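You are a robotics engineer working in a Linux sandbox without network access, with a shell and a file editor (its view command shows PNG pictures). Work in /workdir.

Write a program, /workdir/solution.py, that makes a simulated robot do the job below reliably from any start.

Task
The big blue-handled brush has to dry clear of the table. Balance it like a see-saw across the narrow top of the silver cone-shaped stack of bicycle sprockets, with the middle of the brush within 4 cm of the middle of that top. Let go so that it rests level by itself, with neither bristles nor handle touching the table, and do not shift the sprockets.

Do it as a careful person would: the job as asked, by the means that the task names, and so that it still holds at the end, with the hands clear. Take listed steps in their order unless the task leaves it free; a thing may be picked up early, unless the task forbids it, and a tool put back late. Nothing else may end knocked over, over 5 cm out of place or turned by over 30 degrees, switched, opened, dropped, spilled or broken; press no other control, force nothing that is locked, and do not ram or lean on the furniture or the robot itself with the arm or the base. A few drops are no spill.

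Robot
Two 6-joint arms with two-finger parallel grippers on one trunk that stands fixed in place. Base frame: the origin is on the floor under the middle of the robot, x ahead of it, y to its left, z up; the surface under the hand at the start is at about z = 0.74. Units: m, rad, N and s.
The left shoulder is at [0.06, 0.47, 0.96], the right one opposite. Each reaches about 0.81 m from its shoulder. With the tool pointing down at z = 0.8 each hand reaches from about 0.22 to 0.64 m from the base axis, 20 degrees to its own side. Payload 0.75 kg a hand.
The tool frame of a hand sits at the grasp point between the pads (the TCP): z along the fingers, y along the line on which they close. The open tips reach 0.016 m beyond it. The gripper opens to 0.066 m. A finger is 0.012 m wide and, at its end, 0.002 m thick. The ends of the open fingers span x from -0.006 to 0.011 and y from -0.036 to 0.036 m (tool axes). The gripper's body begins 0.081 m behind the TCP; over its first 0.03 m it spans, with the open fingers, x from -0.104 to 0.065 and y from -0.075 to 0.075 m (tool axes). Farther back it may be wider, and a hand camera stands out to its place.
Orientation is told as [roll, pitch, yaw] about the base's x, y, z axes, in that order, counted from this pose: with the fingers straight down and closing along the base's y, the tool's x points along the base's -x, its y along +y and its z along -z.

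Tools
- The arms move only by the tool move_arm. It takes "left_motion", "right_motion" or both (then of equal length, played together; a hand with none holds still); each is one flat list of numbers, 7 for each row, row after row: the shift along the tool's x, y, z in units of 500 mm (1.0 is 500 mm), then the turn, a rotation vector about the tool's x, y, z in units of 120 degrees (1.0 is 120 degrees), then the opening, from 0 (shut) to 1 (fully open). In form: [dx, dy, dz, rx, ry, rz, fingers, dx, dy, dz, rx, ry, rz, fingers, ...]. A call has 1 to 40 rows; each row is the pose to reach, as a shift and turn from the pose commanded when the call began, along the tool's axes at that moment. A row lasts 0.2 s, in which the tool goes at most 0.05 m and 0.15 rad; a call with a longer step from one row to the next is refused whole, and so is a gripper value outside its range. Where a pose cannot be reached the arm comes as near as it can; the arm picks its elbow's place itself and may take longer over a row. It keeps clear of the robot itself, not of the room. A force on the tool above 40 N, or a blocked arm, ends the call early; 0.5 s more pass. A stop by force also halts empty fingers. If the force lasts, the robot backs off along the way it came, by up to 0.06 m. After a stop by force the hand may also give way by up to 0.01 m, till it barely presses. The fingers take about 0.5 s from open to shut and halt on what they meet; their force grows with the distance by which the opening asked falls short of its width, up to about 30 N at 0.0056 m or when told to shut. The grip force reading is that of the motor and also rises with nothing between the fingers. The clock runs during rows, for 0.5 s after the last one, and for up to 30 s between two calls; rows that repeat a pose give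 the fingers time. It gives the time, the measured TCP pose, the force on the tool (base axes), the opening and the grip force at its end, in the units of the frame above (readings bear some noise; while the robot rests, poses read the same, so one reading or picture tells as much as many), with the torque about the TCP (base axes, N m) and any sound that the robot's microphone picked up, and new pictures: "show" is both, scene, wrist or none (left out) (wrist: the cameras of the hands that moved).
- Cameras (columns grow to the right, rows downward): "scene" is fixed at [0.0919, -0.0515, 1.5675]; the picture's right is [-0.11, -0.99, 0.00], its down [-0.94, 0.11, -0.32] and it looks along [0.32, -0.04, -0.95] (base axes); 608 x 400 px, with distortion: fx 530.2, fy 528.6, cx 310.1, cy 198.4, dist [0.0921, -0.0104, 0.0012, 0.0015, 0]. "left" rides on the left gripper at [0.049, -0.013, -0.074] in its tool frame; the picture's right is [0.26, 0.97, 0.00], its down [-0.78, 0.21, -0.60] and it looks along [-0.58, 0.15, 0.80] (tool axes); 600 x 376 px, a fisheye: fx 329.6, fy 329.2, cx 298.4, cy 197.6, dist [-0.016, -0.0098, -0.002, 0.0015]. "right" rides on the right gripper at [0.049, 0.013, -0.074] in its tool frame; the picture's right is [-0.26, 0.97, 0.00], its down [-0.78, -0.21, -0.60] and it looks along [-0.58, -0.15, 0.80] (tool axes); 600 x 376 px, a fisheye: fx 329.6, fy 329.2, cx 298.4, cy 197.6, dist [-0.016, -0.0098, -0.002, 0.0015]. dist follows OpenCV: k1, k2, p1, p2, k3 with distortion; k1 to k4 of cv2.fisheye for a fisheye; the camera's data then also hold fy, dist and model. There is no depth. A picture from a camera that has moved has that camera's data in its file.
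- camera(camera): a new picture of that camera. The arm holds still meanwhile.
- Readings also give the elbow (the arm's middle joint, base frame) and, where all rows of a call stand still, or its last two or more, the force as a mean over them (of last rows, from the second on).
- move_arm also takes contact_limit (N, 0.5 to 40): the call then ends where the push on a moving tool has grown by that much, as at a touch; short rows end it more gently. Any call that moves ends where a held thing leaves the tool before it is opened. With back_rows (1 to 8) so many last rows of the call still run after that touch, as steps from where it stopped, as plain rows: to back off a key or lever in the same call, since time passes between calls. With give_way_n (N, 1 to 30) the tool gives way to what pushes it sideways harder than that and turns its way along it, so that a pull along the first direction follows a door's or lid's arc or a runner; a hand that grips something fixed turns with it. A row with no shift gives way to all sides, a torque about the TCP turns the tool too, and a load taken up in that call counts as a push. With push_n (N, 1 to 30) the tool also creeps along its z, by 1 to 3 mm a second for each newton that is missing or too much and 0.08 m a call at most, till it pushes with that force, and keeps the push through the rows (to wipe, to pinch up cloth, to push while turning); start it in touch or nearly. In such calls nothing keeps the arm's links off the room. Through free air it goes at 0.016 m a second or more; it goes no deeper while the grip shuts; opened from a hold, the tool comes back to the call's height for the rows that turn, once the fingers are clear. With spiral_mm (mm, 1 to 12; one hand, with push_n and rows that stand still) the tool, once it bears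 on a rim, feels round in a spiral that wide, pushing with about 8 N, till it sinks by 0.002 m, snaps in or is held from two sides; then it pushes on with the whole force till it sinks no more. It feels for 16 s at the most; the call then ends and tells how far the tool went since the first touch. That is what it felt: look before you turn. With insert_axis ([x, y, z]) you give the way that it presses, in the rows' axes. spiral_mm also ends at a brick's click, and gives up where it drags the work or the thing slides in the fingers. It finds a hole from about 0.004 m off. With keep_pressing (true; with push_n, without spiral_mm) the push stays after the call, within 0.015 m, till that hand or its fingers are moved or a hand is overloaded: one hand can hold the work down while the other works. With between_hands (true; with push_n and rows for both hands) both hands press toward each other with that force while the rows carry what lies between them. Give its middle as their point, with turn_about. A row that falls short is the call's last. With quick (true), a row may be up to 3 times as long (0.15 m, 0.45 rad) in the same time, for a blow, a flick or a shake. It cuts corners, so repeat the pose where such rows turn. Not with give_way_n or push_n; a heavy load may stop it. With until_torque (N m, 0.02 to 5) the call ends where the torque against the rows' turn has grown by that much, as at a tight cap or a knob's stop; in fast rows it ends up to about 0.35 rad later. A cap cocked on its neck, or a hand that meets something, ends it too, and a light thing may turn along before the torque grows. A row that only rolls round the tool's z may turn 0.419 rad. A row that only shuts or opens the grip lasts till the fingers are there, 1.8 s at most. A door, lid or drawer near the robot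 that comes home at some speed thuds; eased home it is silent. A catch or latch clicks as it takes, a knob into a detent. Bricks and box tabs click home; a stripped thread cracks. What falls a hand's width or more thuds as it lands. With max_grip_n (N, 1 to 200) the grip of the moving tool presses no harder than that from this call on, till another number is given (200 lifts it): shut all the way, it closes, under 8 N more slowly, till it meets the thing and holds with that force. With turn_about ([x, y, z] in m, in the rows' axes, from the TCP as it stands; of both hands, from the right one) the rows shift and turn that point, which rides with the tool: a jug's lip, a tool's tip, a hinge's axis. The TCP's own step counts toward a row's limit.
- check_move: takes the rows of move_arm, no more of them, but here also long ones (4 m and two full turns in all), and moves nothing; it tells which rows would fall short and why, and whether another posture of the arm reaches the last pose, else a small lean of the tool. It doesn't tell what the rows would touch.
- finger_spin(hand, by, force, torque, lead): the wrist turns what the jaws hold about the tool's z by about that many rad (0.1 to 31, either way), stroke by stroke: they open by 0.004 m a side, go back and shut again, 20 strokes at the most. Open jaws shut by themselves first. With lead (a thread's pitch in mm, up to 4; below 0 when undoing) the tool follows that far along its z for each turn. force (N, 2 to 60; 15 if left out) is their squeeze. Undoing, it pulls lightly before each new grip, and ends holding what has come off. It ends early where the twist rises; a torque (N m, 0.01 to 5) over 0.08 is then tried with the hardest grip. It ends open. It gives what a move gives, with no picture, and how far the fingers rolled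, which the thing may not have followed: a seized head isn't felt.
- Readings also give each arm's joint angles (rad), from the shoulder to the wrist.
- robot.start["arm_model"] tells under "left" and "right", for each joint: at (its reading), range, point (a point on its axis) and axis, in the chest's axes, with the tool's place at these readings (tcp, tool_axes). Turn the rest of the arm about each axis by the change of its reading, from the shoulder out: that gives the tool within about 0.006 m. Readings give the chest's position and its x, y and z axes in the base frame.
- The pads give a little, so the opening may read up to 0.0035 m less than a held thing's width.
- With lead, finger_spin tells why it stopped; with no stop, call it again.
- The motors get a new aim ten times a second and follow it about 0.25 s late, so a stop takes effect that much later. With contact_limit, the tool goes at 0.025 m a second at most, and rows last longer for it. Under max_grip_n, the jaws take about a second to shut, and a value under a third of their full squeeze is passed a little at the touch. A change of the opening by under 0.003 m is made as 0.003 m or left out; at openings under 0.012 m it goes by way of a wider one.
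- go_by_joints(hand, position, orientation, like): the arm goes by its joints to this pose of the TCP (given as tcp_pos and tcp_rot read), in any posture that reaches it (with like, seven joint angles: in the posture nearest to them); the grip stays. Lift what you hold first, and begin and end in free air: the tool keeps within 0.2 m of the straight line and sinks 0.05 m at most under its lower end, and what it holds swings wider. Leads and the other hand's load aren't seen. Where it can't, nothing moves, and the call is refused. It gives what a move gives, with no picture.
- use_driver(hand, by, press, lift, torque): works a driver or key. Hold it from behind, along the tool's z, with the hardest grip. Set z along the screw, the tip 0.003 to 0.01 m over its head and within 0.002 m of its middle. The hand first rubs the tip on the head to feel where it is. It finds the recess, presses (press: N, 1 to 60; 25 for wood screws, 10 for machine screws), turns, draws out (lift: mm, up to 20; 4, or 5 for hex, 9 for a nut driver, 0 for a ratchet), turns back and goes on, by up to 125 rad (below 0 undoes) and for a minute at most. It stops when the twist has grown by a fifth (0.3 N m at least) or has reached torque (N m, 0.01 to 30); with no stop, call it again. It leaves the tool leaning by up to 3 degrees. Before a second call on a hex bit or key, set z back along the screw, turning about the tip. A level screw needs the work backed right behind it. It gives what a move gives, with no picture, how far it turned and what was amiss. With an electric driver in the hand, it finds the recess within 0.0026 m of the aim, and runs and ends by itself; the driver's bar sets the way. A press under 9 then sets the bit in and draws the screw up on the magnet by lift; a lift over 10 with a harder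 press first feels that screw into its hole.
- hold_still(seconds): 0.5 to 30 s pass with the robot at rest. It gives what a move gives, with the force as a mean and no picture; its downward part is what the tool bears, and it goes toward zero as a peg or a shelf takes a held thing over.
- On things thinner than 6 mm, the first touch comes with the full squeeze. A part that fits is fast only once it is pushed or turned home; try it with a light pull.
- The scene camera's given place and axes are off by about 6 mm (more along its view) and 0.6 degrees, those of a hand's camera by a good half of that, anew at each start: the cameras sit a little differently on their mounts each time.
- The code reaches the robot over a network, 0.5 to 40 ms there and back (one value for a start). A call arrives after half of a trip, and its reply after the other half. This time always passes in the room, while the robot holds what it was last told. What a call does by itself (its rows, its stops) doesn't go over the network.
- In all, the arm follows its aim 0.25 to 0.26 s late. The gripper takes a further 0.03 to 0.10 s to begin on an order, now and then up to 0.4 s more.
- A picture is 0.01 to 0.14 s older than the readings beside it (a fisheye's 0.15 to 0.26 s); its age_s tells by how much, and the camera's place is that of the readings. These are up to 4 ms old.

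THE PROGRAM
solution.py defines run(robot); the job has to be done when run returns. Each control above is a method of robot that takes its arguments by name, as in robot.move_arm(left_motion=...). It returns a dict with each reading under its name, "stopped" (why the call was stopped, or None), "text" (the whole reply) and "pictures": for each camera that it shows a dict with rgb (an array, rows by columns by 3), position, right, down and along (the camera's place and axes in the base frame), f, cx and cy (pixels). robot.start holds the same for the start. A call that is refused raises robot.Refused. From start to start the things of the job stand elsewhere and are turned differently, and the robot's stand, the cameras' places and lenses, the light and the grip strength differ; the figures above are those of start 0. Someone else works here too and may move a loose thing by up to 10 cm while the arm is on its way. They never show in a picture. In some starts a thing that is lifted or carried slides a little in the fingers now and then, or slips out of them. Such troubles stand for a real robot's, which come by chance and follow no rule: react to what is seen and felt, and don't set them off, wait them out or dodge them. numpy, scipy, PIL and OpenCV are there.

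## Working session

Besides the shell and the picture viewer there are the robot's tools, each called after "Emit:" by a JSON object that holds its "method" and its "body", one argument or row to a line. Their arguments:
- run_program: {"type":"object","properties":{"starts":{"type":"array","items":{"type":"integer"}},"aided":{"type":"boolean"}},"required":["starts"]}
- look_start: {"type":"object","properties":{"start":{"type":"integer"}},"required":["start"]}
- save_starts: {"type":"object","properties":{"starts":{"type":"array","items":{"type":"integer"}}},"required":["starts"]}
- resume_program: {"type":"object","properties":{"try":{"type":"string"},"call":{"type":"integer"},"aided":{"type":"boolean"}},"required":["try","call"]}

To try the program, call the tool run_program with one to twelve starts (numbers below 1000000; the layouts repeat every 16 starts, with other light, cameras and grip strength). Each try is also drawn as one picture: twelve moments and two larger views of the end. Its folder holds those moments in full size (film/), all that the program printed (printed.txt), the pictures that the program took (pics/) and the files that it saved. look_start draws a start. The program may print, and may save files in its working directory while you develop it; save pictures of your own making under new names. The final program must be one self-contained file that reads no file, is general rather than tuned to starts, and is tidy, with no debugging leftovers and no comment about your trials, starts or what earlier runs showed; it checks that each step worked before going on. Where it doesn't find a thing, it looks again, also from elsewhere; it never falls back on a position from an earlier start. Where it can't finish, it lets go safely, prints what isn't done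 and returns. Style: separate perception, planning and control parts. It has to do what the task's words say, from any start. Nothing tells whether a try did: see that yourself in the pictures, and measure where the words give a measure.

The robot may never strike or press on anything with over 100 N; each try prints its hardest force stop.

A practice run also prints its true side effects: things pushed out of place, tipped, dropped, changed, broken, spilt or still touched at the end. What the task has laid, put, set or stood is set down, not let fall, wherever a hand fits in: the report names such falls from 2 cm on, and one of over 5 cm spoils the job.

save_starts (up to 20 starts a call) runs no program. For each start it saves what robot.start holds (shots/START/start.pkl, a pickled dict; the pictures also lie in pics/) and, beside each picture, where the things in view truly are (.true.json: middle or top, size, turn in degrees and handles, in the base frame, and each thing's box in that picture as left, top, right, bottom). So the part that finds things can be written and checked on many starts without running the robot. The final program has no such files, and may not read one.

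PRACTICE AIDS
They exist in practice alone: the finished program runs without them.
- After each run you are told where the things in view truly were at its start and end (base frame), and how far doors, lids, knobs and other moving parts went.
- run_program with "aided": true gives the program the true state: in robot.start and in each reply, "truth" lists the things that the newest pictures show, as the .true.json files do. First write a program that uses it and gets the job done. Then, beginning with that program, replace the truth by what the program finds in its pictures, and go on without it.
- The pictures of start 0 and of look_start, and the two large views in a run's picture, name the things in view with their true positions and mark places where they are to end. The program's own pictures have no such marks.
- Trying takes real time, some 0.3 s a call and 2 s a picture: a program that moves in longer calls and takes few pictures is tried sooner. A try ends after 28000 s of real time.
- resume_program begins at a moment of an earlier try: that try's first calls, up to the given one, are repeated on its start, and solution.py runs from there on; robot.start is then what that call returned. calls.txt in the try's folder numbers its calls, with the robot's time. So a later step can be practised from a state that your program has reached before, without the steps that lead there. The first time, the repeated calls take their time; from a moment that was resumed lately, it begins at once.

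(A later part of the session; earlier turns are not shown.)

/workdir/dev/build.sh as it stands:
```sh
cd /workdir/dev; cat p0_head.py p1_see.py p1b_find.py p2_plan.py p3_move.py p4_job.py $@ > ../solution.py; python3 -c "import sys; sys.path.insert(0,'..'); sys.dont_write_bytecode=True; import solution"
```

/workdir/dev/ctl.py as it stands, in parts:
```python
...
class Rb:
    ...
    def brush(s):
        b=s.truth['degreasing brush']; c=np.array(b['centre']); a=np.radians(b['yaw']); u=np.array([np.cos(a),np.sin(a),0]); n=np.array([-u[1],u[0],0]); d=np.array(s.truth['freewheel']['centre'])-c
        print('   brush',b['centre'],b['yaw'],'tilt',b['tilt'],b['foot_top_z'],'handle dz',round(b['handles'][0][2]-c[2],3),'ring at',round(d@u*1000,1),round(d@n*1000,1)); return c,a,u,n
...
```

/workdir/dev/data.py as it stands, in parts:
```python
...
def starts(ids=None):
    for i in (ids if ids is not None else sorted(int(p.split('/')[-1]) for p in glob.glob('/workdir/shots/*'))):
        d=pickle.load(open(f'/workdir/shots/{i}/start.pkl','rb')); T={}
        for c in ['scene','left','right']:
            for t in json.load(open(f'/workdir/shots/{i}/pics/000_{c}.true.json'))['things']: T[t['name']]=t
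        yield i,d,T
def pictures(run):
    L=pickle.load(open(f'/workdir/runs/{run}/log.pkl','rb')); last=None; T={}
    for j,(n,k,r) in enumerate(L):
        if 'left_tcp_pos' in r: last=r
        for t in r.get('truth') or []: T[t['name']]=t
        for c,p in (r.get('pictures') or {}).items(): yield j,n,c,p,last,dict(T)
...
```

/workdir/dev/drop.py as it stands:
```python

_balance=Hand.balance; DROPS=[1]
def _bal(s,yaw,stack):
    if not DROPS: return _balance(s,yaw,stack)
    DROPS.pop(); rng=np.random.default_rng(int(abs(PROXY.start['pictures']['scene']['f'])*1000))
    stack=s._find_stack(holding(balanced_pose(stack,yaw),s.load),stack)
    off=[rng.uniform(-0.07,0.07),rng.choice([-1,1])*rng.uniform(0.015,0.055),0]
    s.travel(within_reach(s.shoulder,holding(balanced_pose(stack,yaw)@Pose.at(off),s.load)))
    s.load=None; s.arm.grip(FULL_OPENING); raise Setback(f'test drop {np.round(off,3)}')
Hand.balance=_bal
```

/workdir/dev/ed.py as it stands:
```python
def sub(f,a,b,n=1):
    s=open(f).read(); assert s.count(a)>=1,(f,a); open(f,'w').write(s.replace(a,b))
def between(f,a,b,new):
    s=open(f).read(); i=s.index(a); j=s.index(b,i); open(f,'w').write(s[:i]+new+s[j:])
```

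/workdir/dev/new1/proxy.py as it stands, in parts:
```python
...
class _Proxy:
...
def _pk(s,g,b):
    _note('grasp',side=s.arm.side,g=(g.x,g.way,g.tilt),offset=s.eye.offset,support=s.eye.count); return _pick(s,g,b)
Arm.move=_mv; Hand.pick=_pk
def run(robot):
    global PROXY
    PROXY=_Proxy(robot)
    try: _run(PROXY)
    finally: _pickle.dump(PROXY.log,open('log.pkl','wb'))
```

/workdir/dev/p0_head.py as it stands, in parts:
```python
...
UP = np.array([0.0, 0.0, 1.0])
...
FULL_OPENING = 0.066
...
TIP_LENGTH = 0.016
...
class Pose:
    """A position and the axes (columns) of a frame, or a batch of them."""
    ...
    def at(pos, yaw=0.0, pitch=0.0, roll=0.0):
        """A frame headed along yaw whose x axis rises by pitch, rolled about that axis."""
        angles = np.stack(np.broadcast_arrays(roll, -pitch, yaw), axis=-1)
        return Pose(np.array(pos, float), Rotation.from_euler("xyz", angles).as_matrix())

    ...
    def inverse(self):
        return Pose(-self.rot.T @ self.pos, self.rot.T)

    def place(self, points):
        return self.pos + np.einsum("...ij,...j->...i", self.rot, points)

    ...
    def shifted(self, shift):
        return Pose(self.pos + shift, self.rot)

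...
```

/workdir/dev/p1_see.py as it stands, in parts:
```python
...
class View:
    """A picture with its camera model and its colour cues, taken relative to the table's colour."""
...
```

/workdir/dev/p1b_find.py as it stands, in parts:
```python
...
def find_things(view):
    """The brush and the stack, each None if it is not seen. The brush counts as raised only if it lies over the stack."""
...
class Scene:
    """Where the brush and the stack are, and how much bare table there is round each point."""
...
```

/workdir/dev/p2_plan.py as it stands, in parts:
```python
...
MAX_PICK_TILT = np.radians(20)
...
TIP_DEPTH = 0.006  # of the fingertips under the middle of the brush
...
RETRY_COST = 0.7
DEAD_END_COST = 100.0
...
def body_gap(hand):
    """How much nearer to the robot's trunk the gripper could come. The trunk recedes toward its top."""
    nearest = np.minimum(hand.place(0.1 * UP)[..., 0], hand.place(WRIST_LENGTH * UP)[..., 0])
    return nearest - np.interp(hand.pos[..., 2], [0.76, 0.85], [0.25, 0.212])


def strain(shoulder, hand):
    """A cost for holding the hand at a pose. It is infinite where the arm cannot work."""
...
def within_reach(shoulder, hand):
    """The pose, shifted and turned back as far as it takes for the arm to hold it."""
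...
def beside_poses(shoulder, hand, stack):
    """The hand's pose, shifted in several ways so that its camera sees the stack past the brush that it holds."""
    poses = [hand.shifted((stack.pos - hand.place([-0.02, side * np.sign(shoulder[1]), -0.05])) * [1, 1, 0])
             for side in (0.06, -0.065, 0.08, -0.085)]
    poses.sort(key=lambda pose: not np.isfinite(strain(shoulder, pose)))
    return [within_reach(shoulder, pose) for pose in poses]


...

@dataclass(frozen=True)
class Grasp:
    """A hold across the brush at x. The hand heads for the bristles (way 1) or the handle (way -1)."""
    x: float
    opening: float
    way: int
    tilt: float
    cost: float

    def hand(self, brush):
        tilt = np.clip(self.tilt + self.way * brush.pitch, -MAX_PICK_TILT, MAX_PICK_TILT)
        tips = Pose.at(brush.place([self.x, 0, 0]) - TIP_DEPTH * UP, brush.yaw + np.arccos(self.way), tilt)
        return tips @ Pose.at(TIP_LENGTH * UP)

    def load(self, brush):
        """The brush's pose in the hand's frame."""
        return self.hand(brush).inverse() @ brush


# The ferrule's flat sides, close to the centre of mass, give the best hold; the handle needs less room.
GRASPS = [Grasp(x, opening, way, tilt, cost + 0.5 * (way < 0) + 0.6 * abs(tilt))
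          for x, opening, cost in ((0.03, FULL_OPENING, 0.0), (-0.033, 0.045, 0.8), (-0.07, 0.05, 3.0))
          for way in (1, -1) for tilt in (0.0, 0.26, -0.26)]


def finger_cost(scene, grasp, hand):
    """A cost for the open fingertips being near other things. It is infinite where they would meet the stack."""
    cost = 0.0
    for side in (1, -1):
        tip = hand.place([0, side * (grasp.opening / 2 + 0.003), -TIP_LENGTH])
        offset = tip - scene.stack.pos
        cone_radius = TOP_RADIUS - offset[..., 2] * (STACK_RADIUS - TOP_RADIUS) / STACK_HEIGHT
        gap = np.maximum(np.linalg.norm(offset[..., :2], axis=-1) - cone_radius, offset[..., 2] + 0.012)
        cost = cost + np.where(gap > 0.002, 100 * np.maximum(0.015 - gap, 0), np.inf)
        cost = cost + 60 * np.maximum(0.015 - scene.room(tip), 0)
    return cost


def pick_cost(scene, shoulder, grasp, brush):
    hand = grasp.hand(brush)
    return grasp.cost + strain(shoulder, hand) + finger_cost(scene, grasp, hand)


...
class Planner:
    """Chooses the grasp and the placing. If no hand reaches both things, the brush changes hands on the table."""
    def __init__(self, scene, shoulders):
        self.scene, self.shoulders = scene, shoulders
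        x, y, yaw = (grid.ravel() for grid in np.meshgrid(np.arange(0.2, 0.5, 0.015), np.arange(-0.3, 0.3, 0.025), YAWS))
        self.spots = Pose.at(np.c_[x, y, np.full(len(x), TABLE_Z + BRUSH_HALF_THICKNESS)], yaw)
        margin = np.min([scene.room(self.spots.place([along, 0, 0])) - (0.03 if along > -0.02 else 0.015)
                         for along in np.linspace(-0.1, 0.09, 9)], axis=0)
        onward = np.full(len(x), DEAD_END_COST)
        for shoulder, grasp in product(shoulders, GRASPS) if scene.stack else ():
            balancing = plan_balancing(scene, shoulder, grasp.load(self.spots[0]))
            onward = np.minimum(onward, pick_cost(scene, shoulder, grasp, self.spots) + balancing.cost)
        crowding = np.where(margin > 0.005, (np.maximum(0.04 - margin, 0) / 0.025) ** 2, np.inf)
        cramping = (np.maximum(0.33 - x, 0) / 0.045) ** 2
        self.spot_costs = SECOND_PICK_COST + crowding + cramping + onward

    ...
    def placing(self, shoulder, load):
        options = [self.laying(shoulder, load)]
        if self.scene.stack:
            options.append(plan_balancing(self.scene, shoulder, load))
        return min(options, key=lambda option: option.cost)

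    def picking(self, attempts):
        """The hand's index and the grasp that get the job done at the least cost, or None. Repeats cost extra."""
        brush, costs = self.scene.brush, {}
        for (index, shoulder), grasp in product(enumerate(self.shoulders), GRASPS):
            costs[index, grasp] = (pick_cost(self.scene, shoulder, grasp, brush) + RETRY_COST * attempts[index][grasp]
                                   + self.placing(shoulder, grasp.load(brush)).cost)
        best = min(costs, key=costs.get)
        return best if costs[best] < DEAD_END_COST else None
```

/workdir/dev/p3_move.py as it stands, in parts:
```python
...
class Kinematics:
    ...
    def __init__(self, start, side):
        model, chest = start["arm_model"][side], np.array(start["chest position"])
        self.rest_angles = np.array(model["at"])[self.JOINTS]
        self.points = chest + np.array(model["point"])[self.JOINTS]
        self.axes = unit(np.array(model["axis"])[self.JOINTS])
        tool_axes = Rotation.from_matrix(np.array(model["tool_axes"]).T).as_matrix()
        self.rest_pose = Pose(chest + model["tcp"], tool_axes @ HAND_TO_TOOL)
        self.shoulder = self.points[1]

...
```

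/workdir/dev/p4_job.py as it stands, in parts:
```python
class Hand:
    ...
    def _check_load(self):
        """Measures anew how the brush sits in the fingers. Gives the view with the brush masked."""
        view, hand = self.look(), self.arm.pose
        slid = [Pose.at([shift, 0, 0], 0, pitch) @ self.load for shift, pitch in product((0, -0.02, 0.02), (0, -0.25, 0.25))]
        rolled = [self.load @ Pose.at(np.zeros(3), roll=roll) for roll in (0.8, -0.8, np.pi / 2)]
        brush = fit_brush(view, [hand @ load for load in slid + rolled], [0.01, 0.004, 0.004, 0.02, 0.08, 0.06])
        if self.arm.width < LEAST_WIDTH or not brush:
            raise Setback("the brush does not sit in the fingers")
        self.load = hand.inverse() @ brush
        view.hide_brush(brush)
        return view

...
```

Emit:
{"method": "run_program", "body": {
  "starts": [23,8,32,33,41,43],
  "aided": true
}}

```text
start 23: the program ran to its end; ended at 72 s after 42 calls; force stops 0; side effects: none; picture: runs/013_start23/film.png
truly, at the start (base frame, m): degreasing brush middle [0.298, -0.107, 0.748], turned -28.0 degrees; freewheel middle [0.302, 0.19, 0.757], turned 30.0 degrees; freewheel sprockets middle [0.302, 0.19, 0.752], turned to 0.0 degrees (shut 0.0, open 360.0); grease brush middle [0.38, 0.27, 0.746], turned -10.0 degrees; plus key middle [0.566, -0.104, 0.785], slid to -0.0 (shut 0.0, open 0.002); power key middle [0.553, -0.106, 0.771], slid to -0.0 (shut 0.0, open 0.002); minus key middle [0.54, -0.108, 0.757], slid to -0.0 (shut 0.0, open 0.002); handlebar display middle [0.583, -0.131, 0.767], turned -90.0 degrees; display lead middle [0.573, -0.011, 0.752]; display plug middle [0.575, 0.346, 0.744], turned 180.0 degrees; zip slider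 middle [0.608, -0.237, 0.765], slid to 0.0 (shut 0.0, open 0.197); throttle grip middle [0.654, -0.019, 0.76], turned to -0.0 degrees (shut 0.0, open 65.0); throttle lead middle [0.714, 0.202, 0.744]; hose clamp middle [0.719, -0.096, 0.75], turned -90.0 degrees; torque arm middle [0.728, -0.085, 0.742], turned -90.0 degrees; twist throttle middle [0.73, -0.015, 0.761], turned -78.0 degrees
truly, at the end (base frame, m): degreasing brush middle [0.218, 0.215, 0.748], turned -97.0 degrees; freewheel middle [0.302, 0.19, 0.757], turned 30.0 degrees; grease brush middle [0.38, 0.27, 0.746], turned -10.0 degrees; display plug middle [0.575, 0.346, 0.744], turned 180.0 degrees; freewheel sprockets middle [0.302, 0.19, 0.752], turned to -0.0 degrees (shut 0.0, open 360.0); handlebar display middle [0.583, -0.131, 0.767], turned -90.0 degrees; case lid middle [0.718, -0.312, 0.78], turned to -0.0 degrees (shut 0.0, open 170.0)
truly, parts that move: freewheel sprockets turns from 0 (shut) to 360 (open) degrees: 0 at the start, 0 to 0 on the way, -0 at the end; plus key slides from 0 (shut) to 2 (open) mm: -0 at the start, -0 to -0 on the way, -0 at the end; power key slides from 0 (shut) to 2 (open) mm: -0 at the start, -0 to -0 on the way, -0 at the end; minus key slides from 0 (shut) to 2 (open) mm: -0 at the start, -0 to -0 on the way, -0 at the end; zip slider slides from 0 (shut) to 197 (open) mm: 0 at the start, 0 to 0 on the way, 0 at the end; throttle grip turns from 0 (shut) to 65 (open) degrees: -0 at the start, -0 to -0 on the way, -0 at the end; case lid turns from 0 (shut) to 170 (open) degrees: -0 at the start, -0 to -0 on the way, -0 at the end; right clamp screw turns from 0 (shut) to 360 (open) degrees: -0 at the start, -0 to -0 on the way, -0 at the end
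Looking again: the brush has moved.
Looking again: test drop [-0.059 -0.03   0.   ].
Looking again: no hand can take the brush to the stack.
Looking again: no hand can take the brush to the stack.
Looking again: no hand can take the brush to the stack.
Looking again: no hand can take the brush to the stack.
Looking again: no hand can take the brush to the stack.
Looking again: no hand can take the brush to the stack.
Looking again: no hand can take the brush to the stack.
Looking again: no hand can take the brush to the stack.
Looking again: no hand can take the brush to the stack.
Looking again: no hand can take the brush to the stack.
Not done: the brush is not balanced on the sprocket stack.

start 8: the program ran to its end; ended at 123 s after 70 calls; force stops 0; side effects: none; picture: runs/013_start8/film.png
truly, at the start (base frame, m): degreasing brush middle [0.28, -0.139, 0.748], turned -43.0 degrees; freewheel middle [0.315, 0.118, 0.757], turned -38.0 degrees; grease brush middle [0.38, 0.22, 0.746], turned -10.0 degrees; freewheel sprockets middle [0.315, 0.118, 0.752], turned to 0.0 degrees (shut 0.0, open 360.0); plus key middle [0.566, -0.154, 0.785], slid to -0.0 (shut 0.0, open 0.002); power key middle [0.553, -0.156, 0.771], slid to -0.0 (shut 0.0, open 0.002); minus key middle [0.54, -0.158, 0.757], slid to -0.0 (shut 0.0, open 0.002); display plug middle [0.575, 0.296, 0.744], turned 180.0 degrees; handlebar display middle [0.583, -0.181, 0.767], turned -90.0 degrees; display lead middle [0.573, -0.061, 0.752]; zip slider middle [0.608, -0.287, 0.765], slid to 0.0 (shut 0.0, open 0.197); throttle grip middle [0.654, -0.069, 0.76], turned to -0.0 degrees (shut 0.0, open 65.0); throttle lead middle [0.714, 0.152, 0.744]
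truly, at the end (base frame, m): degreasing brush middle [0.242, 0.141, 0.755], turned -75.0 degrees; freewheel middle [0.315, 0.118, 0.757], turned -38.0 degrees; grease brush middle [0.38, 0.22, 0.746], turned -10.0 degrees; display plug middle [0.575, 0.296, 0.744], turned 180.0 degrees; freewheel sprockets middle [0.315, 0.118, 0.752], turned to 0.0 degrees (shut 0.0, open 360.0); handlebar display middle [0.583, -0.181, 0.767], turned -90.0 degrees; minus key middle [0.54, -0.158, 0.757], slid to -0.0 (shut 0.0, open 0.002); power key middle [0.553, -0.156, 0.771], slid to -0.0 (shut 0.0, open 0.002); plus key middle [0.566, -0.154, 0.785], slid to -0.0 (shut 0.0, open 0.002); case lid middle [0.718, -0.362, 0.78], turned to -0.0 degrees (shut 0.0, open 170.0); zip case middle [0.718, -0.362, 0.754], turned -78.0 degrees
truly, parts that move: freewheel sprockets turns from 0 (shut) to 360 (open) degrees: 0 at the start, 0 to 0 on the way, 0 at the end; plus key slides from 0 (shut) to 2 (open) mm: -0 at the start, -0 to -0 on the way, -0 at the end; power key slides from 0 (shut) to 2 (open) mm: -0 at the start, -0 to -0 on the way, -0 at the end; minus key slides from 0 (shut) to 2 (open) mm: -0 at the start, -0 to -0 on the way, -0 at the end; zip slider slides from 0 (shut) to 197 (open) mm: 0 at the start, 0 to 0 on the way, 0 at the end; throttle grip turns from 0 (shut) to 65 (open) degrees: -0 at the start, -0 to -0 on the way, -0 at the end; case lid turns from 0 (shut) to 170 (open) degrees: -0 at the start, -0 to -0 on the way, -0 at the end; left clamp band turns from 0 (shut) to 15 (open) degrees: -0 at the start, -0 to -0 on the way, -0 at the end
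Looking again: the brush has moved.
Looking again: test drop [-0.059 -0.03   0.   ].
Looking again: no hand can take the brush to the stack.
Looking again: no hand can take the brush to the stack.
Looking again: no hand can take the brush to the stack.
Looking again: no hand can take the brush to the stack.
Looking again: no hand can take the brush to the stack.
Looking again: no hand can take the brush to the stack.
Looking again: no hand can take the brush to the stack.
Looking again: no hand can take the brush to the stack.
Looking again: no hand can take the brush to the stack.
Not done: the brush is not balanced on the sprocket stack.

start 32: the program ran to its end; ended at 89 s after 61 calls; force stops 0; side effects: none; picture: runs/013_start32/film.png
truly, at the start (base frame, m): degreasing brush middle [0.385, -0.129, 0.748], turned 14.0 degrees; freewheel middle [0.425, 0.001, 0.757], turned -92.0 degrees; freewheel sprockets middle [0.425, 0.001, 0.752], turned to 0.0 degrees (shut 0.0, open 360.0); grease brush middle [0.38, 0.22, 0.746], turned -10.0 degrees; display lead middle [0.573, -0.061, 0.752]; plus key middle [0.566, -0.154, 0.785], slid to -0.0 (shut 0.0, open 0.002); power key middle [0.553, -0.156, 0.771], slid to -0.0 (shut 0.0, open 0.002); minus key middle [0.54, -0.158, 0.757], slid to -0.0 (shut 0.0, open 0.002); handlebar display middle [0.583, -0.181, 0.767], turned -90.0 degrees; throttle grip middle [0.654, -0.069, 0.76], turned to -0.0 degrees (shut 0.0, open 65.0); zip slider middle [0.608, -0.287, 0.765], slid to 0.0 (shut 0.0, open 0.197); throttle lead middle [0.714, 0.152, 0.744]; twist throttle middle [0.73, -0.065, 0.761], turned -78.0 degrees; torque arm middle [0.728, -0.135, 0.742], turned -90.0 degrees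; hose clamp middle [0.719, -0.146, 0.75], turned -90.0 degrees; left clamp screw middle [0.713, -0.165, 0.75], turned to 0.0 degrees (shut 0.0, open 360.0)
truly, at the end (base frame, m): degreasing brush middle [0.426, -0.001, 0.782], turned -60.0 degrees; freewheel middle [0.425, 0.001, 0.757], turned -92.0 degrees; grease brush middle [0.38, 0.22, 0.746], turned -10.0 degrees; display plug middle [0.575, 0.296, 0.744], turned 180.0 degrees; zip slider middle [0.608, -0.287, 0.765], slid to 0.0 (shut 0.0, open 0.197); handlebar display middle [0.583, -0.181, 0.767], turned -90.0 degrees; minus key middle [0.54, -0.158, 0.757], slid to -0.0 (shut 0.0, open 0.002); power key middle [0.553, -0.156, 0.771], slid to -0.0 (shut 0.0, open 0.002); plus key middle [0.566, -0.154, 0.785], slid to -0.0 (shut 0.0, open 0.002); case lid middle [0.718, -0.362, 0.78], turned to -0.0 degrees (shut 0.0, open 170.0); zip case middle [0.718, -0.362, 0.754], turned -78.0 degrees
truly, parts that move: freewheel sprockets turns from 0 (shut) to 360 (open) degrees: 0 at the start, 0 to 0 on the way, 0 at the end; plus key slides from 0 (shut) to 2 (open) mm: -0 at the start, -0 to -0 on the way, -0 at the end; power key slides from 0 (shut) to 2 (open) mm: -0 at the start, -0 to -0 on the way, -0 at the end; minus key slides from 0 (shut) to 2 (open) mm: -0 at the start, -0 to -0 on the way, -0 at the end; throttle grip turns from 0 (shut) to 65 (open) degrees: -0 at the start, -0 to -0 on the way, -0 at the end; zip slider slides from 0 (shut) to 197 (open) mm: 0 at the start, 0 to 0 on the way, 0 at the end; left clamp screw turns from 0 (shut) to 360 (open) degrees: 0 at the start, 0 to 0 on the way, 0 at the end; case lid turns from 0 (shut) to 170 (open) degrees: -0 at the start,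 -0 to -0 on the way, -0 at the end
Looking again: test drop [-0.059 -0.03   0.   ].
Done: the brush rests level on the sprocket stack.

start 33: the program ran to its end; ended at 97 s after 62 calls; force stops 0; side effects: none; picture: runs/013_start33/film.png
truly, at the start (base frame, m): degreasing brush middle [0.345, -0.159, 0.748], turned -15.0 degrees; freewheel middle [0.38, 0.075, 0.757], turned 46.0 degrees; freewheel sprockets middle [0.38, 0.075, 0.752], turned to 0.0 degrees (shut 0.0, open 360.0); grease brush middle [0.38, 0.22, 0.746], turned -10.0 degrees; plus key middle [0.566, -0.154, 0.785], slid to -0.0 (shut 0.0, open 0.002); power key middle [0.553, -0.156, 0.771], slid to -0.0 (shut 0.0, open 0.002); minus key middle [0.54, -0.158, 0.757], slid to -0.0 (shut 0.0, open 0.002); handlebar display middle [0.583, -0.181, 0.767], turned -90.0 degrees; display lead middle [0.573, -0.061, 0.752]; zip slider middle [0.608, -0.287, 0.765], slid to 0.0 (shut 0.0, open 0.197); throttle grip middle [0.654, -0.069, 0.76], turned to -0.0 degrees (shut 0.0, open 65.0); display plug middle [0.575, 0.296, 0.744], turned 180.0 degrees; hose clamp middle [0.719, -0.146, 0.75], turned -90.0 degrees; torque arm middle [0.728, -0.135, 0.742], turned -90.0 degrees; axle plate middle [0.731, -0.156, 0.742], turned -90.0 degrees; left clamp band middle [0.739, -0.143, 0.75], turned to -0.0 degrees (shut 0.0, open 15.0)
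truly, at the end (base frame, m): degreasing brush middle [0.378, 0.08, 0.782], turned -46.0 degrees; freewheel middle [0.38, 0.076, 0.757], turned 46.0 degrees; grease brush middle [0.38, 0.22, 0.746], turned -10.0 degrees; display plug middle [0.575, 0.296, 0.744], turned 180.0 degrees; zip slider middle [0.608, -0.287, 0.765], slid to 0.0 (shut 0.0, open 0.197); handlebar display middle [0.583, -0.181, 0.767], turned -90.0 degrees; minus key middle [0.54, -0.158, 0.757], slid to -0.0 (shut 0.0, open 0.002); power key middle [0.553, -0.156, 0.771], slid to -0.0 (shut 0.0, open 0.002); plus key middle [0.566, -0.154, 0.785], slid to -0.0 (shut 0.0, open 0.002); case lid middle [0.718, -0.362, 0.78], turned to -0.0 degrees (shut 0.0, open 170.0); freewheel sprockets middle [0.38, 0.076, 0.752], turned to 0.1 degrees (shut 0.0, open 360.0); zip case middle [0.718, -0.362, 0.754], turned -78.0 degrees
truly, parts that move: freewheel sprockets turns from 0 (shut) to 360 (open) degrees: 0 at the start, 0 to 0.2 on the way, 0.1 at the end; plus key slides from 0 (shut) to 2 (open) mm: -0 at the start, -0 to -0 on the way, -0 at the end; power key slides from 0 (shut) to 2 (open) mm: -0 at the start, -0 to -0 on the way, -0 at the end; minus key slides from 0 (shut) to 2 (open) mm: -0 at the start, -0 to -0 on the way, -0 at the end; zip slider slides from 0 (shut) to 197 (open) mm: 0 at the start, 0 to 0 on the way, 0 at the end; throttle grip turns from 0 (shut) to 65 (open) degrees: -0 at the start, -0 to -0 on the way, -0 at the end; left clamp band turns from 0 (shut) to 15 (open) degrees: -0 at the start, -0 to -0 on the way, -0 at the end; case lid turns from 0 (shut) to 170 (open) degrees: -0 at the start, -0 to -0 on the way, -0 at the end
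Looking again: the brush has moved.
Looking again: test drop [-0.059 -0.03   0.   ].
Done: the brush rests level on the sprocket stack.

start 41: the program ran to its end; ended at 114 s after 75 calls; force stops 0; side effects: none; picture: runs/013_start41/film.png
truly, at the start (base frame, m): degreasing brush middle [0.347, -0.133, 0.748], turned 42.0 degrees; freewheel middle [0.42, 0.022, 0.757], turned -7.0 degrees; freewheel sprockets middle [0.42, 0.022, 0.752], turned to 0.0 degrees (shut 0.0, open 360.0); grease brush middle [0.38, 0.27, 0.746], turned -10.0 degrees; display lead middle [0.573, -0.011, 0.752]; plus key middle [0.566, -0.104, 0.785], slid to -0.0 (shut 0.0, open 0.002); power key middle [0.553, -0.106, 0.771], slid to -0.0 (shut 0.0, open 0.002); minus key middle [0.54, -0.108, 0.757], slid to -0.0 (shut 0.0, open 0.002); handlebar display middle [0.583, -0.131, 0.767], turned -90.0 degrees; display plug middle [0.575, 0.346, 0.744], turned 180.0 degrees; zip slider middle [0.608, -0.237, 0.765], slid to 0.0 (shut 0.0, open 0.197); throttle grip middle [0.654, -0.019, 0.76], turned to -0.0 degrees (shut 0.0, open 65.0); throttle lead middle [0.714, 0.202, 0.744]; twist throttle middle [0.73, -0.015, 0.761], turned -78.0 degrees; case lid middle [0.718, -0.312, 0.78], turned to -0.0 degrees (shut 0.0, open 170.0); torque arm middle [0.728, -0.085, 0.742], turned -90.0 degrees
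truly, at the end (base frame, m): degreasing brush middle [0.422, 0.017, 0.782], turned 90.0 degrees; freewheel middle [0.42, 0.022, 0.757], turned -7.0 degrees; grease brush middle [0.38, 0.27, 0.746], turned -10.0 degrees; display plug middle [0.575, 0.346, 0.744], turned 180.0 degrees; zip slider middle [0.608, -0.237, 0.765], slid to 0.0 (shut 0.0, open 0.197); handlebar display middle [0.583, -0.131, 0.767], turned -90.0 degrees; case lid middle [0.718, -0.312, 0.78], turned to -0.0 degrees (shut 0.0, open 170.0)
truly, parts that move: freewheel sprockets turns from 0 (shut) to 360 (open) degrees: 0 at the start, 0 to 0 on the way, -0 at the end; plus key slides from 0 (shut) to 2 (open) mm: -0 at the start, -0 to -0 on the way, -0 at the end; power key slides from 0 (shut) to 2 (open) mm: -0 at the start, -0 to -0 on the way, -0 at the end; minus key slides from 0 (shut) to 2 (open) mm: -0 at the start, -0 to -0 on the way, -0 at the end; zip slider slides from 0 (shut) to 197 (open) mm: 0 at the start, 0 to 0 on the way, 0 at the end; throttle grip turns from 0 (shut) to 65 (open) degrees: -0 at the start, -0 to -0 on the way, -0 at the end; case lid turns from 0 (shut) to 170 (open) degrees: -0 at the start, -0 to -0 on the way, -0 at the end; left clamp screw turns from 0 (shut) to 360 (open) degrees: 0 at the start, 0 to 0 on the way, 0 at the end
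Looking again: the brush has moved.
Looking again: test drop [-0.059 -0.03   0.   ].
Done: the brush rests level on the sprocket stack.

start 43: the program ran to its end; ended at 101 s after 66 calls; force stops 0; side effects: none; picture: runs/013_start43/film.png
truly, at the start (base frame, m): degreasing brush middle [0.392, -0.232, 0.748], turned 155.0 degrees; freewheel middle [0.373, 0.012, 0.757], turned -46.0 degrees; freewheel sprockets middle [0.373, 0.012, 0.752], turned to 0.0 degrees (shut 0.0, open 360.0); grease brush middle [0.43, 0.22, 0.746], turned -10.0 degrees; display lead middle [0.623, -0.061, 0.752]; plus key middle [0.616, -0.154, 0.785], slid to -0.0 (shut 0.0, open 0.002); power key middle [0.603, -0.156, 0.771], slid to -0.0 (shut 0.0, open 0.002); minus key middle [0.59, -0.157, 0.757], slid to -0.0 (shut 0.0, open 0.002); zip slider middle [0.658, -0.287, 0.765], slid to 0.0 (shut 0.0, open 0.197); handlebar display middle [0.633, -0.181, 0.767], turned -90.0 degrees; throttle grip middle [0.704, -0.069, 0.76], turned to -0.0 degrees (shut 0.0, open 65.0); display plug middle [0.625, 0.296, 0.744], turned 180.0 degrees; throttle lead middle [0.764, 0.153, 0.744]; twist throttle middle [0.78, -0.065, 0.761], turned -78.0 degrees; case lid middle [0.768, -0.362, 0.78], turned to -0.0 degrees (shut 0.0, open 170.0); hose clamp middle [0.769, -0.146, 0.75], turned -90.0 degrees
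truly, at the end (base frame, m): degreasing brush middle [0.37, 0.015, 0.782], turned -58.0 degrees; freewheel middle [0.373, 0.012, 0.757], turned -46.0 degrees; grease brush middle [0.43, 0.22, 0.746], turned -10.0 degrees; display plug middle [0.625, 0.296, 0.744], turned 180.0 degrees; zip slider middle [0.658, -0.287, 0.765], slid to 0.0 (shut 0.0, open 0.197); handlebar display middle [0.633, -0.181, 0.767], turned -90.0 degrees; minus key middle [0.59, -0.157, 0.757], slid to -0.0 (shut 0.0, open 0.002); power key middle [0.603, -0.156, 0.771], slid to -0.0 (shut 0.0, open 0.002); plus key middle [0.616, -0.154, 0.785], slid to -0.0 (shut 0.0, open 0.002)
truly, parts that move: freewheel sprockets turns from 0 (shut) to 360 (open) degrees: 0 at the start, 0 to 0.1 on the way, 0.1 at the end; plus key slides from 0 (shut) to 2 (open) mm: -0 at the start, -0 to -0 on the way, -0 at the end; power key slides from 0 (shut) to 2 (open) mm: -0 at the start, -0 to -0 on the way, -0 at the end; minus key slides from 0 (shut) to 2 (open) mm: -0 at the start, -0 to -0 on the way, -0 at the end; zip slider slides from 0 (shut) to 197 (open) mm: 0 at the start, 0 to 0 on the way, 0 at the end; throttle grip turns from 0 (shut) to 65 (open) degrees: -0 at the start, -0 to -0 on the way, -0 at the end; case lid turns from 0 (shut) to 170 (open) degrees: -0 at the start, -0 to -0 on the way, -0 at the end; left clamp screw turns from 0 (shut) to 360 (open) degrees: 0 at the start, 0 to 0 on the way, 0 at the end
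Looking again: the brush has moved.
Looking again: test drop [-0.059 -0.03   0.   ].
Done: the brush rests level on the sprocket stack.
```

```bash
cd /workdir/dev; python3 - <<'E'
from ed import *
between('p2_plan.py','@dataclass(frozen=True)','def finger_cost','''@dataclass(frozen=True)
class Grasp:
    """A hold across the brush at x. The hand heads for the bristles (way 1) or the handle (way -1)."""
    x: float
    opening: float
    cost: float
    way: int
    tilt: float
    lean: float

    def hand(self, brush):
        tilt = np.clip(self.tilt + self.way * brush.pitch, -MAX_PICK_TILT, MAX_PICK_TILT)
        tips = Pose.at(brush.place([self.x, 0, 0]) - TIP_DEPTH * UP, brush.yaw + np.arccos(self.way), tilt, self.lean)
        return tips @ Pose.at(TIP_LENGTH * UP)

    def load(self, brush):
        """The brush's pose in the hand's frame."""
        return self.hand(brush).inverse() @ brush


def grasps_at(x, opening, cost, leans=(0.0,)):
    return [Grasp(x, opening, cost + 0.5 * (way < 0) + 0.6 * abs(tilt), way, tilt, lean)
            for way, tilt, lean in product((1, -1), (0.0, 0.26, -0.26), leans)]


# The ferrule's flat sides, close to the centre of mass, give the best hold. The handle needs less room,
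# and it is narrow enough to be taken with the hand leaning sideways, away from the robot's trunk.
UPRIGHT_GRASPS = grasps_at(0.03, FULL_OPENING, 0.0) + grasps_at(-0.033, 0.045, 0.8)
GRASPS = (UPRIGHT_GRASPS + grasps_at(-0.033, 0.036, 2.5, (0.24, -0.24))
          + grasps_at(-0.07, 0.05, 3.0) + grasps_at(-0.07, 0.043, 4.5, (0.24, -0.24)))


''')
sub('p2_plan.py','product(shoulders, GRASPS) if','product(shoulders, UPRIGHT_GRASPS) if')
between('p2_plan.py','        brush, costs = self.scene.brush','        return best if','''        brush, costs = self.scene.brush, {None: DEAD_END_COST}
        for (index, shoulder), grasp in product(enumerate(self.shoulders), GRASPS):
            cost = pick_cost(self.scene, shoulder, grasp, brush) + RETRY_COST * attempts[index][grasp]
            if cost < min(costs.values()):
                costs[index, grasp] = cost + self.placing(shoulder, grasp.load(brush)).cost
''')
sub('p2_plan.py','        return best if costs[best] < DEAD_END_COST else None','        return min(costs, key=costs.get)')
sub('p2_plan.py','''    poses = [hand.shifted((stack.pos - hand.place([-0.02, side * np.sign(shoulder[1]), -0.05])) * [1, 1, 0])
             for side in (0.06, -0.065, 0.08, -0.085)]
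    poses.sort(key=lambda pose: not np.isfinite(strain(shoulder, pose)))
    return [within_reach(shoulder, pose) for pose in poses]
''','''    poses = [hand.shifted((stack.pos - hand.place([-0.02, side * np.sign(shoulder[1]), -0.05])) * [1, 1, 0])
             for side in (0.06, -0.065, 0.08, -0.085)]
    costs = [strain(shoulder, pose) + 0.5 * rank for rank, pose in enumerate(poses)]
    return [within_reach(shoulder, poses[index]) for index in np.argsort(costs, kind="stable")]
''')
sub('p2_plan.py','[0.76, 0.85], [0.25, 0.212]','[0.76, 0.85], [0.247, 0.212]')
sub('p4_job.py','[0.01, 0.004, 0.004, 0.02, 0.08, 0.06]','[0.01, 0.004, 0.004, 0.05, 0.08, 0.06]')
sub('proxy.py','g=(g.x,g.way,g.tilt)','g=(g.x,g.way,g.tilt,g.lean)')
sub('drop.py',"int(abs(PROXY.start['pictures']['scene']['f'])*1000)","int(PROXY.start['pictures']['scene']['rgb'].sum())")
E
cat > t4.py <<'E'
# plan from the last scene picture of a run (or a given call)
import sys,time; from data import *; from dbg import *
S=load(); SH=[np.array([0.06,0.47,0.96]),np.array([0.06,-0.47,0.96])]; np.set_printoptions(precision=3,suppress=True)
for a in sys.argv[1:]:
    j,n,c,p,l,T=[x for x in pictures(a) if x[2]=='scene'][-1]
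    v=S.View(p); b,s=S.find_things(v); sc=S.Scene(v,b,s); t0=time.time(); P=S.Planner(sc,SH); pk=P.picking([S.Counter()]*2)
    print(a,b.pos,np.degrees([b.yaw,b.pitch,b.roll]).round(),T['degreasing brush']['centre'],T['degreasing brush']['tilt'],pk,pk and S.body_gap(pk[1].hand(b)).round(3),round(time.time()-t0,1))
E
python3 t4.py 013_start23 013_start8 012_start23 009_start13; for r in 013_start23 013_start8; do grep -n camera ../runs/$r/calls.txt | head -4; done; sed -n '52,56p' ../runs/012_start23/calls.txt | cut -c1-150; bash build.sh proxy.py; python3 rep.py 1 013_start32 013_start33 013_start41 013_start43 | grep -A3 -B3 'GRASP\|==' | grep -v stack | grep 'inspect\|==\|GRASP' | cut -c1-140
```

```text
013_start23 [0.224 0.226 0.75 ] [-98.  -0.   0.] [0.218, 0.215, 0.748] 0 (0, Grasp(x=-0.033, opening=0.036, cost=2.656, way=1, tilt=0.26, lean=-0.24)) 0.013 0.7
013_start8 [0.242 0.144 0.767] [-75.   2.  28.] [0.242, 0.141, 0.755] 25 (0, Grasp(x=-0.033, opening=0.036, cost=2.656, way=1, tilt=-0.26, lean=-0.24)) 0.026 0.7
012_start23 [0.288 0.124 0.762] [-1. 14. 87.] [0.281, 0.115, 0.764] 89 (0, Grasp(x=0.03, opening=0.066, cost=0.0, way=1, tilt=0.0, lean=0.0)) 0.024 0.8
009_start13 [ 0.208 -0.078  0.749] [-84.   0.  -0.] [0.202, -0.078, 0.748] 0 None None 0.6
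3:3 5.3 s camera
11:11 20.6 s camera
33:33 53.2 s camera
34:34 55.3 s camera
3:3 5.0 s camera
13:13 27.1 s camera
38:38 68.0 s camera
62:62 105.7 s camera
52 81.2 s move_arm
53 83.4 s move_arm
54 86.1 s move_arm
55 86.1 s camera
56 88.9 s move_arm
== 013_start32
  5 inspect                brush ok 0.98 165 p -1 r -2 hand@[-60.4  12.3  99.5] err [  3.  -16.    5.7] true z 0.748 p 0 t 0
 GRASP right (0.03, 1, -0.26) [-3.1  0.1 -1.6] 63
 31 inspect                brush ok 0.99 164 p 0 r -0 hand@[-56.   -2.7 102.6] err [ 2.7 -5.7  6.8] true z 0.748 p -0 t 0
 GRASP left (-0.033, 1, 0.26) [-2.   0.3 -4.7] 61
== 013_start33
  6 inspect                brush ok 0.98 159 p 1 r -1 hand@[61.6  1.7 99. ] err [0.4 1.6 5.8] true z 0.748 p -0 t 0
 GRASP right (0.03, -1, 0.26) [4.5 2.5 2.3] 63
 15 inspect                brush ok 0.98 165 p 1 r -1 hand@[-42.7   8.  101.5] err [-2.9  3.5  6.6] true z 0.748 p -0 t 0
 GRASP right (-0.033, 1, 0.26) [4.5 2.5 2.3] 63
 36 inspect                brush ok 0.96 126 p 2 r -1 hand@[-52.1  44.3 101.5] err [ -3.  -10.3   8.1] true z 0.748 p 0 t 0
 GRASP left (-0.033, 1, 0.26) [-1.2  1.1 -1.1] 51
== 013_start41
  5 inspect                brush ok 0.99 158 p -1 r 1 hand@[-44.4  -4.7  97.8] err [-12.8  -0.2   7.8] true z 0.748 p 0 t 0
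 GRASP right (-0.033, 1, 0.26) [-3.5  1.9 -3.6] 64
 15 inspect                brush ok 0.98 155 p -1 r 1 hand@[-43.9  -4.8 100.5] err [-12.7   0.6   7.4] true z 0.748 p 0 t 0
 GRASP right (0.03, 1, -0.26) [-3.5  1.9 -3.6] 64
 41 inspect                brush ok 0.98 167 p 15 r 2 hand@[-19.7 -39.7 105.3] err [ 5.4 -6.   6.7] true z 0.777 p 17 t 17
 GRASP left (0.03, 1, -0.26) [ 0.1 -2.4  0.8] 63
== 013_start43
  6 inspect                brush ok 0.97 161 p -2 r 0 hand@[-77.2  -2.2  94.5] err [  4.5 -10.1   7. ] true z 0.748 p 0 t 0
 GRASP right (0.03, 1, -0.26) [-7.4  3.1  5.6] 63
 15 inspect                brush ok 0.99 149 p -2 r -0 hand@[ 32.7  -2.  100.3] err [6.9 5.7 5.7] true z 0.748 p 0 t 0
 GRASP right (0.03, -1, 0.26) [-7.4  3.1  5.6] 63
 40 inspect                brush ok 0.99 161 p 0 r -1 hand@[-73.5   7.9  99.4] err [2.  4.6 6. ] true z 0.748 p -0 t 0
 GRASP left (-0.033, 1, 0.0) [-0.3 -1.7 -2.4] 62
```

```bash
cd /workdir/dev; python3 - <<'E'
import pickle
d=pickle.load(open('/workdir/shots/0/start.pkl','rb')); m=d['arm_model']
from ed import *
sub('proxy.py',"    PROXY=_Proxy(robot)\n","    robot.start.setdefault('arm_model',%r)\n    PROXY=_Proxy(robot)\n"%(m,))
print(all(pickle.load(open(f'/workdir/shots/{i}/start.pkl','rb'))['arm_model']['left']['axis']==m['left']['axis'] for i in range(16)))
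E
bash build.sh proxy.py; sed -n '32p' ../runs/013_start23/calls.txt; sed -n '61p' ../runs/013_start8/calls.txt
```

```text
False
32 53.1 s move_arm
61 105.6 s move_arm
```

Emit:
{"method": "resume_program", "body": {
  "try": "012_start23",
  "call": 54,
  "aided": true
}}

```text
start 23: the program ran to its end; ended at 162 s after 55 calls; force stops 0; side effects: none; picture: runs/014_start23/film.png
truly, at the start (base frame, m): degreasing brush middle [0.298, -0.107, 0.748], turned -28.0 degrees; freewheel middle [0.302, 0.19, 0.757], turned 30.0 degrees; freewheel sprockets middle [0.302, 0.19, 0.752], turned to 0.0 degrees (shut 0.0, open 360.0); grease brush middle [0.38, 0.27, 0.746], turned -10.0 degrees; plus key middle [0.566, -0.104, 0.785], slid to -0.0 (shut 0.0, open 0.002); power key middle [0.553, -0.106, 0.771], slid to -0.0 (shut 0.0, open 0.002); minus key middle [0.54, -0.108, 0.757], slid to -0.0 (shut 0.0, open 0.002); handlebar display middle [0.583, -0.131, 0.767], turned -90.0 degrees; display lead middle [0.573, -0.011, 0.752]; display plug middle [0.575, 0.346, 0.744], turned 180.0 degrees; zip slider middle [0.608, -0.237, 0.765], slid to 0.0 (shut 0.0, open 0.197); throttle grip middle [0.654, -0.019, 0.76], turned to -0.0 degrees (shut 0.0, open 65.0); throttle lead middle [0.714, 0.202, 0.744]; hose clamp middle [0.719, -0.096, 0.75], turned -90.0 degrees; torque arm middle [0.728, -0.085, 0.742], turned -90.0 degrees; twist throttle middle [0.73, -0.015, 0.761], turned -78.0 degrees
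truly, at the end (base frame, m): degreasing brush middle [0.303, 0.193, 0.782], turned -61.0 degrees; freewheel middle [0.302, 0.19, 0.757], turned 30.0 degrees; grease brush middle [0.38, 0.27, 0.746], turned -10.0 degrees; display plug middle [0.575, 0.346, 0.744], turned 180.0 degrees; freewheel sprockets middle [0.302, 0.19, 0.752], turned to 0.3 degrees (shut 0.0, open 360.0); zip slider middle [0.608, -0.237, 0.765], slid to 0.0 (shut 0.0, open 0.197); handlebar display middle [0.583, -0.131, 0.767], turned -90.0 degrees; case lid middle [0.718, -0.312, 0.78], turned to -0.0 degrees (shut 0.0, open 170.0)
truly, parts that move: freewheel sprockets turns from 0 (shut) to 360 (open) degrees: 0 at the start, 0 to 1.9 on the way, 0.3 at the end; plus key slides from 0 (shut) to 2 (open) mm: -0 at the start, -0 to -0 on the way, -0 at the end; power key slides from 0 (shut) to 2 (open) mm: -0 at the start, -0 to -0 on the way, -0 at the end; minus key slides from 0 (shut) to 2 (open) mm: -0 at the start, -0 to -0 on the way, -0 at the end; zip slider slides from 0 (shut) to 197 (open) mm: 0 at the start, 0 to 0 on the way, 0 at the end; throttle grip turns from 0 (shut) to 65 (open) degrees: -0 at the start, -0 to -0 on the way, -0 at the end; case lid turns from 0 (shut) to 170 (open) degrees: -0 at the start, -0 to -0 on the way, -0 at the end; left clamp band turns from 0 (shut) to 15 (open) degrees: -0 at the start, -0 to -0 on the way, -0 at the end
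Done: the brush rests level on the sprocket stack.
```

Emit:
{"method": "resume_program", "body": {
  "try": "013_start8",
  "call": 61,
  "aided": true
}}

```text
start 8: the program ran to its end; ended at 197 s after 67 calls; force stops 1, the hardest at 48 N; side effects: none; picture: runs/015_start8/film.png
truly, at the start (base frame, m): degreasing brush middle [0.28, -0.139, 0.748], turned -43.0 degrees; freewheel middle [0.315, 0.118, 0.757], turned -38.0 degrees; grease brush middle [0.38, 0.22, 0.746], turned -10.0 degrees; freewheel sprockets middle [0.315, 0.118, 0.752], turned to 0.0 degrees (shut 0.0, open 360.0); plus key middle [0.566, -0.154, 0.785], slid to -0.0 (shut 0.0, open 0.002); power key middle [0.553, -0.156, 0.771], slid to -0.0 (shut 0.0, open 0.002); minus key middle [0.54, -0.158, 0.757], slid to -0.0 (shut 0.0, open 0.002); display plug middle [0.575, 0.296, 0.744], turned 180.0 degrees; handlebar display middle [0.583, -0.181, 0.767], turned -90.0 degrees; display lead middle [0.573, -0.061, 0.752]; zip slider middle [0.608, -0.287, 0.765], slid to 0.0 (shut 0.0, open 0.197); throttle grip middle [0.654, -0.069, 0.76], turned to -0.0 degrees (shut 0.0, open 65.0); throttle lead middle [0.714, 0.152, 0.744]
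truly, at the end (base frame, m): degreasing brush middle [0.316, 0.12, 0.782], turned -56.0 degrees; freewheel middle [0.315, 0.118, 0.757], turned -38.0 degrees; grease brush middle [0.38, 0.22, 0.746], turned -10.0 degrees; display plug middle [0.575, 0.296, 0.744], turned 180.0 degrees; zip slider middle [0.608, -0.287, 0.765], slid to 0.0 (shut 0.0, open 0.197); freewheel sprockets middle [0.315, 0.118, 0.752], turned to 0.2 degrees (shut 0.0, open 360.0); handlebar display middle [0.583, -0.181, 0.767], turned -90.0 degrees; minus key middle [0.54, -0.158, 0.757], slid to -0.0 (shut 0.0, open 0.002); power key middle [0.553, -0.156, 0.771], slid to -0.0 (shut 0.0, open 0.002); plus key middle [0.566, -0.154, 0.785], slid to -0.0 (shut 0.0, open 0.002); case lid middle [0.718, -0.362, 0.78], turned to -0.0 degrees (shut 0.0, open 170.0); zip case middle [0.718, -0.362, 0.754], turned -78.0 degrees
truly, parts that move: freewheel sprockets turns from 0 (shut) to 360 (open) degrees: 0 at the start, 0 to 0.2 on the way, 0.2 at the end; plus key slides from 0 (shut) to 2 (open) mm: -0 at the start, -0 to -0 on the way, -0 at the end; power key slides from 0 (shut) to 2 (open) mm: -0 at the start, -0 to -0 on the way, -0 at the end; minus key slides from 0 (shut) to 2 (open) mm: -0 at the start, -0 to -0 on the way, -0 at the end; zip slider slides from 0 (shut) to 197 (open) mm: 0 at the start, 0 to 0 on the way, 0 at the end; throttle grip turns from 0 (shut) to 65 (open) degrees: -0 at the start, -0 to -0 on the way, -0 at the end; case lid turns from 0 (shut) to 170 (open) degrees: -0 at the start, -0 to -0 on the way, -0 at the end; left clamp band turns from 0 (shut) to 15 (open) degrees: -0 at the start, -0 to -0 on the way, -0 at the end
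Looking again: the left arm stopped (stopped in row 5 (left hand): the held thing left the tool; the commanded pose is now the measured one).
Looking again: the left arm stopped (stopped in row 1 (left hand): the force on the tool passed its limit at 48 N (the readings are from after the stop); the commanded pose is now the measured one).
Done: the brush rests level on the sprocket stack.
```

Emit:
{"method": "resume_program", "body": {
  "try": "013_start23",
  "call": 32,
  "aided": true
}}

```text
start 23: the program ran to its end; ended at 90 s after 27 calls; force stops 0; side effects: none; picture: runs/016_start23/film.png
truly, at the start (base frame, m): degreasing brush middle [0.298, -0.107, 0.748], turned -28.0 degrees; freewheel middle [0.302, 0.19, 0.757], turned 30.0 degrees; freewheel sprockets middle [0.302, 0.19, 0.752], turned to 0.0 degrees (shut 0.0, open 360.0); grease brush middle [0.38, 0.27, 0.746], turned -10.0 degrees; plus key middle [0.566, -0.104, 0.785], slid to -0.0 (shut 0.0, open 0.002); power key middle [0.553, -0.106, 0.771], slid to -0.0 (shut 0.0, open 0.002); minus key middle [0.54, -0.108, 0.757], slid to -0.0 (shut 0.0, open 0.002); handlebar display middle [0.583, -0.131, 0.767], turned -90.0 degrees; display lead middle [0.573, -0.011, 0.752]; display plug middle [0.575, 0.346, 0.744], turned 180.0 degrees; zip slider middle [0.608, -0.237, 0.765], slid to 0.0 (shut 0.0, open 0.197); throttle grip middle [0.654, -0.019, 0.76], turned to -0.0 degrees (shut 0.0, open 65.0); throttle lead middle [0.714, 0.202, 0.744]; hose clamp middle [0.719, -0.096, 0.75], turned -90.0 degrees; torque arm middle [0.728, -0.085, 0.742], turned -90.0 degrees; twist throttle middle [0.73, -0.015, 0.761], turned -78.0 degrees
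truly, at the end (base frame, m): degreasing brush middle [0.209, 0.215, 0.748], turned -89.0 degrees; freewheel middle [0.302, 0.19, 0.757], turned 30.0 degrees; grease brush middle [0.38, 0.27, 0.746], turned -10.0 degrees; freewheel sprockets middle [0.302, 0.19, 0.752], turned to -0.0 degrees (shut 0.0, open 360.0); handlebar display middle [0.583, -0.131, 0.767], turned -90.0 degrees; case lid middle [0.718, -0.312, 0.78], turned to -0.0 degrees (shut 0.0, open 170.0)
truly, parts that move: freewheel sprockets turns from 0 (shut) to 360 (open) degrees: 0 at the start, 0 to 0 on the way, -0 at the end; plus key slides from 0 (shut) to 2 (open) mm: -0 at the start, -0 to -0 on the way, -0 at the end; power key slides from 0 (shut) to 2 (open) mm: -0 at the start, -0 to -0 on the way, -0 at the end; minus key slides from 0 (shut) to 2 (open) mm: -0 at the start, -0 to -0 on the way, -0 at the end; zip slider slides from 0 (shut) to 197 (open) mm: 0 at the start, 0 to 0 on the way, 0 at the end; throttle grip turns from 0 (shut) to 65 (open) degrees: -0 at the start, -0 to -0 on the way, -0 at the end; case lid turns from 0 (shut) to 170 (open) degrees: -0 at the start, -0 to -0 on the way, -0 at the end; left clamp band turns from 0 (shut) to 15 (open) degrees: -0 at the start, -0 to -0 on the way, -0 at the end
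Looking again: the left arm stopped (stopped in row 3 (left hand): the held thing left the tool; the commanded pose is now the measured one).
Looking again: no hand can take the brush to the stack.
Looking again: no hand can take the brush to the stack.
Looking again: no hand can take the brush to the stack.
Looking again: no hand can take the brush to the stack.
Looking again: no hand can take the brush to the stack.
Looking again: no hand can take the brush to the stack.
Looking again: no hand can take the brush to the stack.
Looking again: no hand can take the brush to the stack.
Looking again: no hand can take the brush to the stack.
Looking again: no hand can take the brush to the stack.
Looking again: no hand can take the brush to the stack.
Not done: the brush is not balanced on the sprocket stack.
```

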